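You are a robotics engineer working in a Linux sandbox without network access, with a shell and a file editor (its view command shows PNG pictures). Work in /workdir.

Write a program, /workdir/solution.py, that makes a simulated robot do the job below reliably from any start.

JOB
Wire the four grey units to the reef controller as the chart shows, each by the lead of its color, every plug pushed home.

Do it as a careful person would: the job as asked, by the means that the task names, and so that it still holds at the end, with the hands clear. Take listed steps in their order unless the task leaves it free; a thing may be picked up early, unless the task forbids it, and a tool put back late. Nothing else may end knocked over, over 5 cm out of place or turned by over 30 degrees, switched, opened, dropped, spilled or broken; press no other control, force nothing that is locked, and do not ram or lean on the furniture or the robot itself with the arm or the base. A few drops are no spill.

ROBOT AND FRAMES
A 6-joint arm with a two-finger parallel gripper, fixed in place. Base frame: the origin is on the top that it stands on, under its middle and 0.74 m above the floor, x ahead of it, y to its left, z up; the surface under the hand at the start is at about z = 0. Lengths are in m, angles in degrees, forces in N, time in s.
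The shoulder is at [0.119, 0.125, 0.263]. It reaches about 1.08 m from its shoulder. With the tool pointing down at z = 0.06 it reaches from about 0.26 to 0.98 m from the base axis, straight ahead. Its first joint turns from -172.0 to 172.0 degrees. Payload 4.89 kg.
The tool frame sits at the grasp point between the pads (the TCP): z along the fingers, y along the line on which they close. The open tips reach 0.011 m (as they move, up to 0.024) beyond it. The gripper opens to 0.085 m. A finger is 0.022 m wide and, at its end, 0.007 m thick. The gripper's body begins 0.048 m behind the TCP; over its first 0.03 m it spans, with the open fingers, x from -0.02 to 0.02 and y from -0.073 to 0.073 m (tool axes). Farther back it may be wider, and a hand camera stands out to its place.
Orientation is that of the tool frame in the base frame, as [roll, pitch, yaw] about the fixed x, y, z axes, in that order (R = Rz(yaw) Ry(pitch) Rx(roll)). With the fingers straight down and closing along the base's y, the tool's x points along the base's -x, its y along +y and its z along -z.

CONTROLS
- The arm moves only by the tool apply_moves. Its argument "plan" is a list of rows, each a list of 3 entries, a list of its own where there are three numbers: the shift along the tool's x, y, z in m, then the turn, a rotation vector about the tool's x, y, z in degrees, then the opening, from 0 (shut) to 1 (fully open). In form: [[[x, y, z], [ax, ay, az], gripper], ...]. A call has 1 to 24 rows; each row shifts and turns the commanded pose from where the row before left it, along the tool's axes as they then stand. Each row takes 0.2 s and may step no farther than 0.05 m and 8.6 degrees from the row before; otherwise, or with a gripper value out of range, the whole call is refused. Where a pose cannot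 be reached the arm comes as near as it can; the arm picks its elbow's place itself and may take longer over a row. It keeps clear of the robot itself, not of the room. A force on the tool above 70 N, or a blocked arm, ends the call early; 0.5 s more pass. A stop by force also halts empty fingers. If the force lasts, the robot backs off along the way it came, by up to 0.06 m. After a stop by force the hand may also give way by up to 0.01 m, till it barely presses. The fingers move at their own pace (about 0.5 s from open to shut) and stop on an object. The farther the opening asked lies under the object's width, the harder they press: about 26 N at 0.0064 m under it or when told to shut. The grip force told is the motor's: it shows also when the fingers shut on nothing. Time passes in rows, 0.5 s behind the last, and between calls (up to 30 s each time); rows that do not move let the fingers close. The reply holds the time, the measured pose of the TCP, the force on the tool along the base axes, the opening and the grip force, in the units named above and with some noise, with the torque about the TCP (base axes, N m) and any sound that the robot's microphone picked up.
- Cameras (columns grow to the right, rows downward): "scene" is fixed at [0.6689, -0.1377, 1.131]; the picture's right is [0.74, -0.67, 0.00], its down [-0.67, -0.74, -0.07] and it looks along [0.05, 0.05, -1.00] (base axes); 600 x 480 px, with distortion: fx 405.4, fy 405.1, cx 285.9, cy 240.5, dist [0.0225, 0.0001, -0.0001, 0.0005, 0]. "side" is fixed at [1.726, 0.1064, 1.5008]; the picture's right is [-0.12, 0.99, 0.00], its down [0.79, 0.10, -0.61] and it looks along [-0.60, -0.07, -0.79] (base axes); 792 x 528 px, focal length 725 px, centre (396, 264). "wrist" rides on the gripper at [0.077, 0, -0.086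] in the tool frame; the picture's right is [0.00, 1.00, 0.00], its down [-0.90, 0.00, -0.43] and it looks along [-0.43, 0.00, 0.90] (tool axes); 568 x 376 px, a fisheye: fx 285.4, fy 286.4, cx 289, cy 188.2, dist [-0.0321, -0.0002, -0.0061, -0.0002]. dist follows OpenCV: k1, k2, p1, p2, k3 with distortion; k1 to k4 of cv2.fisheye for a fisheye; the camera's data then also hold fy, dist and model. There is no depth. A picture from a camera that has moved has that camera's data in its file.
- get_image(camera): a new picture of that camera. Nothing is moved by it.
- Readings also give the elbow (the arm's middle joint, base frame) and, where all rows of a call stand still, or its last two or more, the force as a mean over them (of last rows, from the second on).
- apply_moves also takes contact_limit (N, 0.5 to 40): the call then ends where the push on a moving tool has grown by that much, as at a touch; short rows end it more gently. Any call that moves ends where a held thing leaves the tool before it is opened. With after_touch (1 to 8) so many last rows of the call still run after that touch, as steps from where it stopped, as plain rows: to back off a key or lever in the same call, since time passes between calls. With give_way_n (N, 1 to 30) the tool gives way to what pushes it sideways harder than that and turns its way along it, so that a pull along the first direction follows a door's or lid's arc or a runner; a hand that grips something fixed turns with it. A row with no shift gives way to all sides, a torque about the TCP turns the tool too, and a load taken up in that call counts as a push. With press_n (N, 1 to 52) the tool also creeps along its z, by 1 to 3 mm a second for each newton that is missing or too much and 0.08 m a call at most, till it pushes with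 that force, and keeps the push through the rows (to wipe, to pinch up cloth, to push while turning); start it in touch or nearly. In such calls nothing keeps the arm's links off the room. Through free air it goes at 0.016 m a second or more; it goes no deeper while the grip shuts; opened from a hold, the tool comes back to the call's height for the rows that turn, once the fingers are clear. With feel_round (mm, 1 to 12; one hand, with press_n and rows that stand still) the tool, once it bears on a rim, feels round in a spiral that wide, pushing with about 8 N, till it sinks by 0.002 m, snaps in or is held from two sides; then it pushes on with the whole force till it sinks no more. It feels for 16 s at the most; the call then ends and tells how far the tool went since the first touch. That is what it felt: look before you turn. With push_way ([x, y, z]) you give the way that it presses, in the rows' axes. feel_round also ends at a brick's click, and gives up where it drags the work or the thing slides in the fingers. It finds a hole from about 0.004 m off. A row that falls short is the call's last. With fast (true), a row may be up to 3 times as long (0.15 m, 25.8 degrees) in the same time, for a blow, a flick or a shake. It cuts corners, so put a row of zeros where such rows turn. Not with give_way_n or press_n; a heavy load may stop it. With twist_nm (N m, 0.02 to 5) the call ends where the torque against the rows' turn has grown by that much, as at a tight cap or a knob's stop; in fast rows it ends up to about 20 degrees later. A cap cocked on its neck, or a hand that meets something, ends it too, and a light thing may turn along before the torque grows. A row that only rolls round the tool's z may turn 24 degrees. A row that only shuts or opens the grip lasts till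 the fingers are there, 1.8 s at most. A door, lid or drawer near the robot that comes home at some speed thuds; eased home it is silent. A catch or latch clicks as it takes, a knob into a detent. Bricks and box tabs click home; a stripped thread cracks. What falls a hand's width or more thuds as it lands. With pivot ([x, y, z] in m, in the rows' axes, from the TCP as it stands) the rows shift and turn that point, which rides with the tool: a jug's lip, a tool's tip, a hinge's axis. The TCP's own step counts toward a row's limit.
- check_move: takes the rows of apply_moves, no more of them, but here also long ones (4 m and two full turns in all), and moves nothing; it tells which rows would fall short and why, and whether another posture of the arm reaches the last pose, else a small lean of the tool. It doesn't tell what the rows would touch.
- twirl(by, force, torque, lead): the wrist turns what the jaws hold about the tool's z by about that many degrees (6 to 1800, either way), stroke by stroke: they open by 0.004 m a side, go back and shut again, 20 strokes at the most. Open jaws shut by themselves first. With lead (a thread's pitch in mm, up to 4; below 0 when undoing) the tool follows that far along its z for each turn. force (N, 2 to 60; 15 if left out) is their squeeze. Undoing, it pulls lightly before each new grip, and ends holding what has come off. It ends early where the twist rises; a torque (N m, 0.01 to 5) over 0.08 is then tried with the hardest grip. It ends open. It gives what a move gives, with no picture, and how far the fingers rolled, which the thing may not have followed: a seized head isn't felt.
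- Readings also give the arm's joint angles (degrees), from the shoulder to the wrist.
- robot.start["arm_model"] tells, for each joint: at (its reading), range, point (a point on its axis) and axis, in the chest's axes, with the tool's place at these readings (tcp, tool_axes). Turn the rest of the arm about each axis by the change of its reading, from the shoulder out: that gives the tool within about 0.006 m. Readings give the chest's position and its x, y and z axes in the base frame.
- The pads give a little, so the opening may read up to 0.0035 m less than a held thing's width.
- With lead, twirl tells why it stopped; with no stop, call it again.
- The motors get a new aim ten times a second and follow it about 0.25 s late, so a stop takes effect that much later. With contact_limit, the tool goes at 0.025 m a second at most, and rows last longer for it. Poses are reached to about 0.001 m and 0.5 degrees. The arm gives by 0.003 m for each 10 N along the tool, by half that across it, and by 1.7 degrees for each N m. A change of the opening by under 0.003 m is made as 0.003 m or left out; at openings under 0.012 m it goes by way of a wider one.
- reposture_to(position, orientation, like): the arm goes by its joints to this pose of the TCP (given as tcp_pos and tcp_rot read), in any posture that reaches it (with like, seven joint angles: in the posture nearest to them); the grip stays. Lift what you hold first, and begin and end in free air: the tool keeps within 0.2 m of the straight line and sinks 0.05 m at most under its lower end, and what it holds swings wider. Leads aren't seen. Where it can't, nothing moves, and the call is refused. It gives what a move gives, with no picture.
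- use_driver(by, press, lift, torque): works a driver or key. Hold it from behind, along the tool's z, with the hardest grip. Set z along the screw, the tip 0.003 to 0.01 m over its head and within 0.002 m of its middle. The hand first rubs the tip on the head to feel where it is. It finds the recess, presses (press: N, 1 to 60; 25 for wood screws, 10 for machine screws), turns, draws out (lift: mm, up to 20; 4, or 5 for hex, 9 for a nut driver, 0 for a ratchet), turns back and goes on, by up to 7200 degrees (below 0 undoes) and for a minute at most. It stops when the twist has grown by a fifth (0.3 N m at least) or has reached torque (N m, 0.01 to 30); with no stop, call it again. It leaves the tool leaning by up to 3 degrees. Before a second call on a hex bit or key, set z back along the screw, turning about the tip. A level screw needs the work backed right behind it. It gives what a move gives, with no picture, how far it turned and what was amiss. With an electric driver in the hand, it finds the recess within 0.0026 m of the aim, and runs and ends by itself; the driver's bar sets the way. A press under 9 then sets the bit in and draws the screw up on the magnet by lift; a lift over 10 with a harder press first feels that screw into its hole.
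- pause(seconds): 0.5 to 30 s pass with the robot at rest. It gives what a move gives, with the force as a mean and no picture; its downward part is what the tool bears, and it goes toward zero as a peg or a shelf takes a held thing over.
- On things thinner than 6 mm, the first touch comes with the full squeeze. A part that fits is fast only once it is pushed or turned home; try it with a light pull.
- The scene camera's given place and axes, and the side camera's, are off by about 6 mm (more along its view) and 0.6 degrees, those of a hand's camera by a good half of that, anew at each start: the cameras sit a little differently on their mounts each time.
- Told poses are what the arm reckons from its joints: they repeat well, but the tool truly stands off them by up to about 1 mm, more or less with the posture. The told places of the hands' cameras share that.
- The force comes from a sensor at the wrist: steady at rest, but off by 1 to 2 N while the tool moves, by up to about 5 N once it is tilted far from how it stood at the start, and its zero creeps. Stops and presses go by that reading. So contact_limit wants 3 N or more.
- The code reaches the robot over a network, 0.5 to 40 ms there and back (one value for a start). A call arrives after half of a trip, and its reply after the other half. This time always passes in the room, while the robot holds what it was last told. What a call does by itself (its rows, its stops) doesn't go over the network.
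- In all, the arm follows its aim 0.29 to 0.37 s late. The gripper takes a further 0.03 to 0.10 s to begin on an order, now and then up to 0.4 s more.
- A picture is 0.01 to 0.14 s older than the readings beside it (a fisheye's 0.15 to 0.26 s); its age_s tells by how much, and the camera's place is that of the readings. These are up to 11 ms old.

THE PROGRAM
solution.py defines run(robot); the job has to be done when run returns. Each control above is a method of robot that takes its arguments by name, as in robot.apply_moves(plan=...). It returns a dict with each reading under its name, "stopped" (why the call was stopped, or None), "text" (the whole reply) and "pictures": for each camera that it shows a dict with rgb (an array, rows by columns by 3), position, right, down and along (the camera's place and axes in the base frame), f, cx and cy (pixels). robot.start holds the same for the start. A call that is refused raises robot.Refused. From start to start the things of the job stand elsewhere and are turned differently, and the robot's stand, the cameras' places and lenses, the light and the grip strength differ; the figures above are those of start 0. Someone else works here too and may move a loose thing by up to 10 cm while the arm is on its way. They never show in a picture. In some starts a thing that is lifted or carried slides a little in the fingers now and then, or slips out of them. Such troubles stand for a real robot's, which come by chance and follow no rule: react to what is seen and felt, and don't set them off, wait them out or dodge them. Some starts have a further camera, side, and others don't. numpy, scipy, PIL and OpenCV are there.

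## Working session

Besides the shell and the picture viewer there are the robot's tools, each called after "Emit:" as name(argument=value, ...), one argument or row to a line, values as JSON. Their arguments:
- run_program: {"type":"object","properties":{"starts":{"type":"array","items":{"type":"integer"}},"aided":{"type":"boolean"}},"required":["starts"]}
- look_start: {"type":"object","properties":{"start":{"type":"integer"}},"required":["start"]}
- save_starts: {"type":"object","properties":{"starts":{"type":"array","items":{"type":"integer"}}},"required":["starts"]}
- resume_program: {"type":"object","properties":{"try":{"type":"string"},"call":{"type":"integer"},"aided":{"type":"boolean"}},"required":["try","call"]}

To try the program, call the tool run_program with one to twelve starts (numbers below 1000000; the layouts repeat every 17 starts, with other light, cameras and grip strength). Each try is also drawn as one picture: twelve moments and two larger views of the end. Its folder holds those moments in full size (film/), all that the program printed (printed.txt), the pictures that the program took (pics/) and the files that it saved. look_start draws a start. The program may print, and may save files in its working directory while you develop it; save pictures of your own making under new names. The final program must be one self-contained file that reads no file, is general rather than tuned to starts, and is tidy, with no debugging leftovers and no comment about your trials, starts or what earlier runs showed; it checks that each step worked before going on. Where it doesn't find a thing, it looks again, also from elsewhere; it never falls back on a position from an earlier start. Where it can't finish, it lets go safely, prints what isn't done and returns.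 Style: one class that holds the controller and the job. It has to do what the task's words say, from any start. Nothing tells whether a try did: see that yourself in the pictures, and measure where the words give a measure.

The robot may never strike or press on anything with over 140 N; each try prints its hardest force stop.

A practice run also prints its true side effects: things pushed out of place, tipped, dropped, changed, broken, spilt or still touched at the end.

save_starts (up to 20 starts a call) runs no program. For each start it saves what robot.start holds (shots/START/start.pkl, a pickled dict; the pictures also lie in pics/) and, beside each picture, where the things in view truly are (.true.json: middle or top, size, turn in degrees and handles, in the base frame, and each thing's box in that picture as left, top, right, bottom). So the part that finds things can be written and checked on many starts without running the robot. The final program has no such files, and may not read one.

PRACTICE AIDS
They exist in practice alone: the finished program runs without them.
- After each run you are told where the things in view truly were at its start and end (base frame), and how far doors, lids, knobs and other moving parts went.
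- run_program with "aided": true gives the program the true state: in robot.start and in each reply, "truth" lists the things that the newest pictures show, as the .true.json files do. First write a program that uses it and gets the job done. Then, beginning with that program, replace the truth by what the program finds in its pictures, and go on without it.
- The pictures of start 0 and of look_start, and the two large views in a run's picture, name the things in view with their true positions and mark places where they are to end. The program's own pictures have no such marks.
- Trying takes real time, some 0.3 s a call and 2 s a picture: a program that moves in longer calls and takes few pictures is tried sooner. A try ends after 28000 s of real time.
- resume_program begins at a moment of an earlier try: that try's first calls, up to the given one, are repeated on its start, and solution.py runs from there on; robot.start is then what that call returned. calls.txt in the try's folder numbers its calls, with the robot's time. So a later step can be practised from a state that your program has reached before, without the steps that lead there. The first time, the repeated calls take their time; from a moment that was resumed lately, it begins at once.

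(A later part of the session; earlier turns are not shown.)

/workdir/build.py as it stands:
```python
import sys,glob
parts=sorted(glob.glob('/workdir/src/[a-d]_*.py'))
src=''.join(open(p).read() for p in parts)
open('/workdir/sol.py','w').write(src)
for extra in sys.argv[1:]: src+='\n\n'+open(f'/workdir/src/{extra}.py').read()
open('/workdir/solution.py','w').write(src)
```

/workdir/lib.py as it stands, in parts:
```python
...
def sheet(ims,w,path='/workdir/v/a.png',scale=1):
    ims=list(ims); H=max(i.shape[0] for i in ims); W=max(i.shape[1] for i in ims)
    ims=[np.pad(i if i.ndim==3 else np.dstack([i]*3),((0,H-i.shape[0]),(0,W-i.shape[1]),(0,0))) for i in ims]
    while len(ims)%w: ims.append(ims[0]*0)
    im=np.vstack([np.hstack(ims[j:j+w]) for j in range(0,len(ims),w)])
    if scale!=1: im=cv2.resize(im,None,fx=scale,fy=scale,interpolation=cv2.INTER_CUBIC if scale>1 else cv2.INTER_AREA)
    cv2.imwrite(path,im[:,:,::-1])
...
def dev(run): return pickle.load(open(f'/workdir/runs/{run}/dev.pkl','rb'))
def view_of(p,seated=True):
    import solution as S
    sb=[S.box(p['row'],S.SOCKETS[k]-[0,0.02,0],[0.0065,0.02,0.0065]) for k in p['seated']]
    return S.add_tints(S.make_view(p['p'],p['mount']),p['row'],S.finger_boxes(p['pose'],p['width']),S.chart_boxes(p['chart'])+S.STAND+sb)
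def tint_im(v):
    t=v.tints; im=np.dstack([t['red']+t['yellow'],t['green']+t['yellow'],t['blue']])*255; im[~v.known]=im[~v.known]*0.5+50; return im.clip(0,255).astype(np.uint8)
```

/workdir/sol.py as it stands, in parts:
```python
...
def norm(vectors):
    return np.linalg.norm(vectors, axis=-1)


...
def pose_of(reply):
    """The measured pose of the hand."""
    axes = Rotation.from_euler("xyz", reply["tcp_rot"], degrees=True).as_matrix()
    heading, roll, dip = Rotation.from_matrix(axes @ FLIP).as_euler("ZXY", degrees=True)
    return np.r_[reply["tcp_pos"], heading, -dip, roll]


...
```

```bash
cd /workdir && echo == 8; grep -vE "picture|push_home" runs/012_start8/log.txt | cut -c1-170 | awk '$1>400' | head -40; grep -n "picture" runs/012_start3/log.txt | awk '$2>100 && $2<400' | awk '{print $2,$5,$6}' | tr '\n' ';'
cat > show.py <<'E'
import sys
from solution import *
import lib
D=lib.dev(sys.argv[1]); ims=[]
for a in sys.argv[2:]:
    t=a.endswith('t'); k=min(range(len(D['pics'])),key=lambda i:abs(D['pics'][i]['clock']-float(a.rstrip('t')))); p=D['pics'][k]
    im=lib.tint_im(lib.view_of(p)) if t else p['p']['rgb'].copy()
    cv2.putText(im,f"{k} {p['clock']:.0f}",(5,20),0,0.6,(255,255,255),2); ims.append(im)
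lib.sheet(ims,2 if len(ims)<5 else 3,scale=1 if len(ims)<5 else 0.85)
E
python show.py 012_start3 112 206 209 219 333 377
```

```text
== 8
 400.2 pick: red [ -6. -18.  12.] [ 0.2831 -0.3221  0.5161] [ 1.4542  0.     25.7661] 0.0141 [-0.9 -0.2  1.7]
 429.4 plug_in: inhand ('red', array([1.3, 0.8, 0.1]), 'tilt', np.float64(0.0), 'w', 0.0141)
 477.1 wire_all: SETBACK the plug didn't go home
 488.7 choose_plug: red [-0.2169 -0.0858  0.007 ] 4 [0.106] 0.106
 496.1 measure_plug: red [-0.216  -0.0858  0.01  ] [-84.8265 -12.27     0.    ] 0.9491 0.0
 503.1 pick: red [0. 8. 0.] [ 0.6985  0.2264 -0.3801] [ 0.5714  0.     17.2572] 0.0129 [ 0.2 -0.7  0.6]
 531.6 plug_in: inhand ('red', array([ 0.3, -0.1,  0.3]), 'tilt', np.float64(0.0), 'w', 0.0129)
 542.6 apply: None ['heard: snap'] [  0.7554   0.4694   0.0599 -89.6485   7.4002   0.3967] [2.2, 15.3, 0.3]
 549.6 choose_plug: red [ 0.0163 -0.0704  0.0071] -8 [0.629] 0.629
 552.3 wire_all: SETBACK the red plug can't be made out
 556.1 choose_plug: red [ 0.0155 -0.0708  0.0072] -7 [0.6124] 0.6124
 558.9 wire_all: SETBACK the red plug can't be made out
 562.8 choose_plug: red [ 0.0156 -0.0705  0.0071] -7 [0.6338] 0.6338
 565.5 wire_all: SETBACK the red plug can't be made out
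 569.4 choose_plug: red [ 0.0156 -0.0706  0.0071] -7 [0.6274] 0.6274
 572.2 wire_all: SETBACK the red plug can't be made out
 576.0 choose_plug: red [ 0.0155 -0.0709  0.0071] -6 [0.6395] 0.6395
 578.8 wire_all: SETBACK the red plug can't be made out
 582.6 choose_plug: red [ 0.0154 -0.0706  0.0071] -7 [0.6392] 0.6392
 585.4 wire_all: SETBACK the red plug can't be made out
 589.2 choose_plug: red [ 0.0153 -0.0707  0.0071] -7 [0.6243] 0.6243
 591.9 wire_all: SETBACK the red plug can't be made out
 595.8 choose_plug: red [ 0.0153 -0.071   0.0071] -7 [0.631] 0.631
 598.6 wire_all: SETBACK the red plug can't be made out
 602.4 choose_plug: red [ 0.0154 -0.0708  0.0071] -7 [0.6351] 0.6351
 605.0 wire_all: SETBACK the red plug can't be made out
 608.9 choose_plug: red [ 0.0157 -0.0707  0.0071] -7 [0.6353] 0.6353
 611.6 wire_all: SETBACK the red plug can't be made out
 615.4 choose_plug: red [ 0.0156 -0.0711  0.0071] -7 [0.6437] 0.6437
 618.2 wire_all: SETBACK the red plug can't be made out
 619.9 run: END {7: 'yellow', 4: 'yellow', 1: 'blue', 5: 'blue', 2: 'green', 6: 'green', 0: 'red'}
105.0 11 read_chart/look_at_chart;112.2 12 wire_one_plug/choose_plug;115.8 13 wire_one_plug/measure_plug;119.3 14 wire_one_plug/measure_plug;154.7 15 wire_one_plug/plug_in/in_hand;169.8 16 wire_one_plug/choose_plug;172.6 17 wire_one_plug/measure_plug;175.0 18 wire_one_plug/measure_plug;189.9 19 wire_one_plug/plug_in/in_hand;206.1 20 wire_one_plug/choose_plug;209.2 21 wire_one_plug/measure_plug;213.4 22 wire_one_plug/choose_plug;216.5 23 wire_one_plug/measure_plug;219.3 24 wire_one_plug/measure_plug;235.1 25 wire_one_plug/choose_plug;238.6 26 wire_one_plug/measure_plug;241.1 27 wire_one_plug/measure_plug;276.2 28 wire_one_plug/plug_in/in_hand;294.4 29 wire_one_plug/choose_plug;297.0 30 wire_one_plug/measure_plug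;299.5 31 wire_one_plug/measure_plug;313.9 32 wire_one_plug/plug_in/in_hand;333.5 33 wire_one_plug/choose_plug;336.6 34 wire_one_plug/measure_plug;341.2 35 wire_one_plug/choose_plug;344.5 36 wire_one_plug/measure_plug;348.8 37 wire_one_plug/choose_plug;352.1 38 wire_one_plug/measure_plug;354.8 39 wire_one_plug/measure_plug;368.6 40 wire_one_plug/choose_plug;374.3 41 wire_one_plug/measure_plug;376.9 42 wire_one_plug/measure_plug;
```

View /workdir/v/a.png

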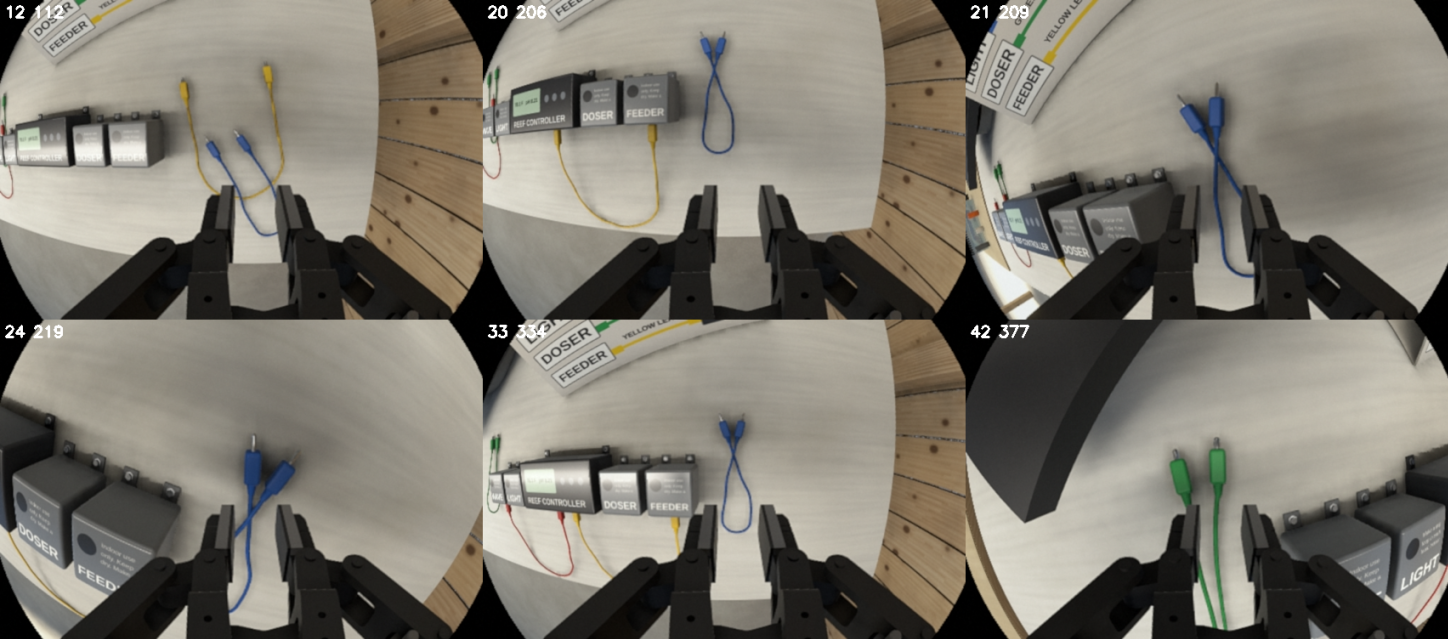

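```bash
cd /workdir && grep -E "70 N" runs/012_start3/log.txt; grep -n "38[0-9]\.[0-9]" runs/012_start3/calls.txt | head; awk '$1>425 && $1<480' runs/012_start8/log.txt | cut -c1-120; python show.py 012_start8 549 552 552t 429
```

```text
 382.1 apply: stopped in row 3: the force on the tool passed its limit at 70 N (the readings are from after the stop); the commanded pose is now the measured one [] [  0.2368  -0.1459   0.0319 122.3021  19.9003   0.2821] [-1.2, -0.1, 0.6]
241:241 380.6 s apply_moves
242:242 382.1 s apply_moves
243:243 383.4 s apply_moves
244:244 384.9 s apply_moves
245:245 387.0 s apply_moves
246:246 387.1 s check_move
 429.4 picture: pic 40 wire_one_plug/plug_in/in_hand
 429.4 plug_in: inhand ('red', array([1.3, 0.8, 0.1]), 'tilt', np.float64(0.0), 'w', 0.0141)
 432.0 push_home: 13.1 [ 1.1    -0.0009 -0.6   ] [ 0.1001  0.0899 -0.01  ]
 433.2 push_home: 11.0 [-1.1025 -2.9991 -0.5   ] [0.08   0.0399 0.05  ]
 434.4 push_home: 9.8 [ 0.3958 -5.1003 -0.4   ] [-0.04  0.03  0.01]
 435.6 push_home: 7.0 [-0.6052 -6.2995 -1.8   ] [0.0201 0.09   0.04  ]
 436.8 push_home: 6.1 [ -2.2093 -11.1982  -1.7   ] [-0.0599  0.07    0.03  ]
 438.0 push_home: 6.1 [ -2.3132 -15.8981  -1.8   ] [-0.0399  0.07    0.02  ]
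 439.2 push_home: 6.1 [ -4.0208 -24.9967  -2.5   ] [ 0.08    0.0499 -0.02  ]
 440.4 push_home: 6.0 [ -6.6262 -31.3945  -3.3   ] [ 0.1     0.0099 -0.01  ]
 441.6 push_home: 6.0 [ -8.8315 -37.7927  -4.4   ] [ 0.1     0.0399 -0.03  ]
 442.8 push_home: 6.0 [-10.8391 -46.891   -4.8   ] [ 0.21   -0.0102 -0.04  ]
 444.0 push_home: 6.0 [-13.3446 -53.5889  -5.1   ] [ 0.3    -0.0302 -0.05  ]
 449.0 push_home: 14.0 [ 0.9969 -3.7008 -0.4   ] [ 0.04  0.03 -0.03]
 450.2 push_home: 13.9 [-1.3082 -9.7989 -0.3   ] [-0.07    0.0101  0.03  ]
 451.4 push_home: 13.5 [ -2.5119 -14.2979  -0.6   ] [-0.3     0.0502  0.08  ]
 456.4 push_home: 13.9 [ 0.998  -2.4008 -0.8   ] [ 0.06  0.03 -0.02]
 457.6 push_home: 13.7 [-0.9074 -8.8992 -1.2   ] [-0.0799  0.0901  0.01  ]
 458.8 push_home: 13.4 [ -2.0136 -16.2983  -1.1   ] [-0.2799  0.1602  0.04  ]
 463.7 push_home: 13.6 [-0.4016 -1.8997  1.7   ] [ 0.06    0.0599 -0.01  ]
 464.9 push_home: 13.4 [-1.1067 -8.0991  1.1   ] [-0.1     0.0401  0.02  ]
 466.1 push_home: 13.2 [ -1.6112 -13.4987   2.2   ] [-0.2399  0.1102  0.02  ]
 467.3 push_home: 13.3 [ -3.9168 -20.1967   1.4   ] [-0.4198  0.1903  0.07  ]
 472.3 push_home: 13.8 [ 0.1986 -1.7002 -0.5   ] [ 0.0901  0.1099 -0.03  ]
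 473.5 push_home: 13.6 [-0.9079 -9.4992 -1.    ] [-0.0699  0.1201  0.    ]
 474.7 push_home: 13.4 [ -3.1126 -15.0974  -1.2   ] [-0.2499  0.1302  0.06  ]
 477.1 wire_all: SETBACK the plug didn't go home
```

View /workdir/v/a.png

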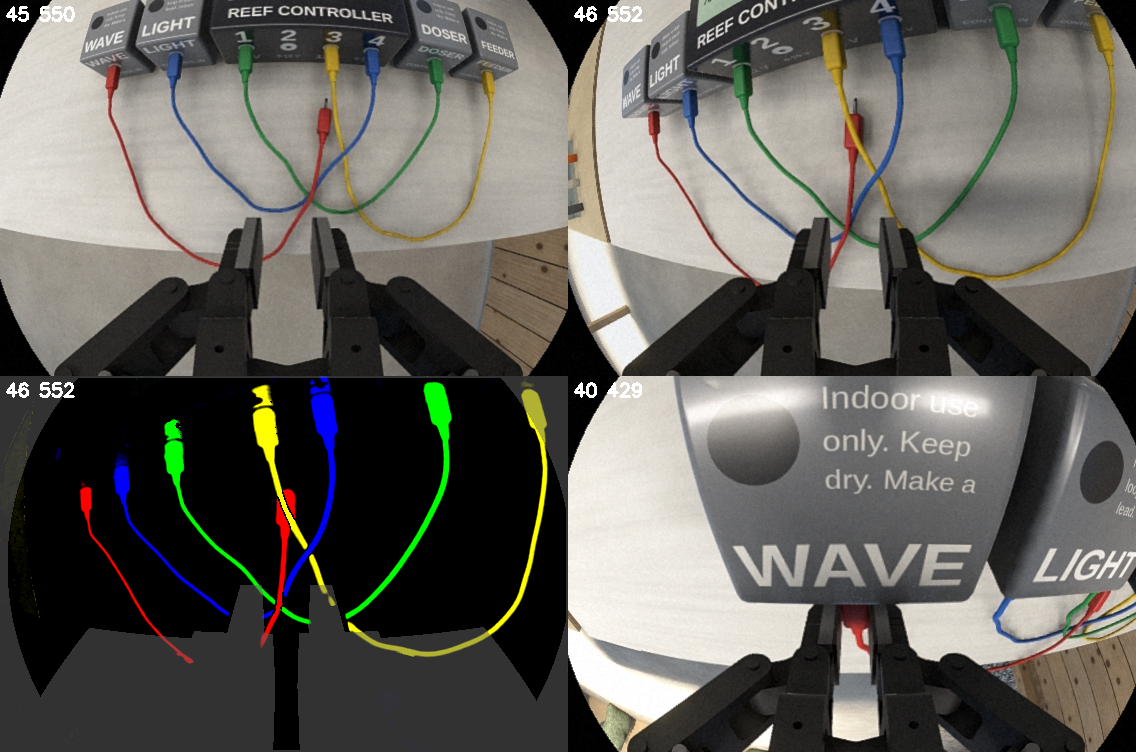

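```bash
cd /workdir && cat > src/x1.py <<'E'
def run(robot):
    import pickle
    D=pickle.load(open('/workdir/runs/012_start3/dev.pkl','rb')) if False else None
    pose=pose_of(robot.start); print(pose)
    for i in range(22):
        r=robot.apply_moves(plan=[[[0,0,0.001],[0,0,0],0.023/0.085]]+[[[0,0,0],[0,0,0],0.023/0.085]]*2)
        if i>9: print(i,r['tcp_pos'],r['contact_force'],r['torque'],r['stopped'])
        if np.linalg.norm(r['contact_force'])>15: break
    for c in ('wrist','scene'): robot.get_image(camera=c)
E
python build.py x1
```

```text
(no output)
```

Emit:
resume_program(
  try="012_start3",
  call=241,
)

```text
start 3: the program ran to its end; ended at 409 s after 24 calls; force stops 0; side effects: none; picture: runs/013_start3/film.png
truly, at the start (base frame, m): red control lead middle [0.328, -0.302, 0.003]; red plug middle [0.183, -0.281, 0.007], turned 51.0 degrees; red plug middle [0.27, -0.171, 0.007], turned 53.0 degrees; blue control lead middle [0.883, 0.214, 0.005]; blue plug middle [0.764, 0.225, 0.007], turned 76.0 degrees; blue plug middle [0.792, 0.268, 0.007], turned 80.0 degrees; green control lead middle [0.287, -0.199, 0.004]; green plug middle [0.191, -0.148, 0.007], turned 49.0 degrees; green plug middle [0.222, -0.109, 0.007], turned 47.0 degrees; yellow control lead middle [0.804, 0.246, 0.003]; yellow plug middle [0.662, 0.261, 0.007], turned 55.0 degrees; yellow plug middle [0.742, 0.375, 0.007], turned 55.0 degrees; wiring chart middle [0.338, 0.28, 0.133], turned 62.0 degrees
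truly, at the end (base frame, m): red control lead middle [0.544, -0.209, 0.017]; red plug middle [0.392, -0.191, 0.042], turned 45.0 degrees; red plug middle [0.531, -0.052, 0.042], turned 45.0 degrees; blue control lead middle [0.745, 0.211, 0.004]; blue plug middle [0.656, 0.272, 0.009], turned -116.0 degrees; blue plug middle [0.674, 0.29, 0.007], turned -149.0 degrees; green control lead middle [0.286, -0.231, 0.021]; green plug middle [0.207, -0.161, 0.009], turned -43.0 degrees; green plug middle [0.231, -0.137, 0.007], turned 33.0 degrees; yellow control lead middle [0.719, -0.034, 0.017]; yellow plug middle [0.563, -0.024, 0.042], turned 45.0 degrees; yellow plug middle [0.702, 0.115, 0.042], turned 45.0 degrees
[ 2.40300000e-01 -1.50500000e-01  4.66000000e-02  1.22363190e+02
  2.00004488e+01 -3.75876691e-01]
10 [0.2386, -0.1479, 0.036] [-1.0, 0.4, 0.6] [-0.06, -0.15, -0.04] None
11 [0.2384, -0.1473, 0.0353] [-0.9, 0.2, 0.5] [-0.04, -0.15, -0.05] None
12 [0.2385, -0.1473, 0.0342] [-0.7, 0.3, 0.3] [-0.05, -0.11, -0.04] None
13 [0.2383, -0.1462, 0.0331] [-1.0, 0.4, 0.8] [-0.06, -0.16, -0.05] None
14 [0.2374, -0.1464, 0.0323] [-1.0, 0.1, 0.9] [-0.03, -0.16, -0.06] None
15 [0.2375, -0.1464, 0.0313] [-1.0, 0.3, 1.0] [-0.07, -0.17, -0.05] None
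16 [0.2374, -0.1462, 0.0305] [-0.9, -0.1, 0.9] [-0.03, -0.15, -0.06] None
17 [0.2374, -0.1454, 0.0291] [-1.1, 0.4, 0.9] [-0.07, -0.17, -0.06] None
18 [0.2374, -0.1454, 0.0291] [-1.2, 0.4, 0.7] [-0.08, -0.18, -0.05] None
19 [0.2373, -0.1445, 0.0281] [-1.3, 0.3, 0.7] [-0.05, -0.2, -0.05] None
20 [0.2371, -0.1446, 0.0268] [-1.5, 0.3, 0.8] [-0.07, -0.24, -0.06] None
21 [0.2364, -0.1448, 0.0264] [-1.1, 0.5, 0.4] [-0.08, -0.16, -0.04] None
```

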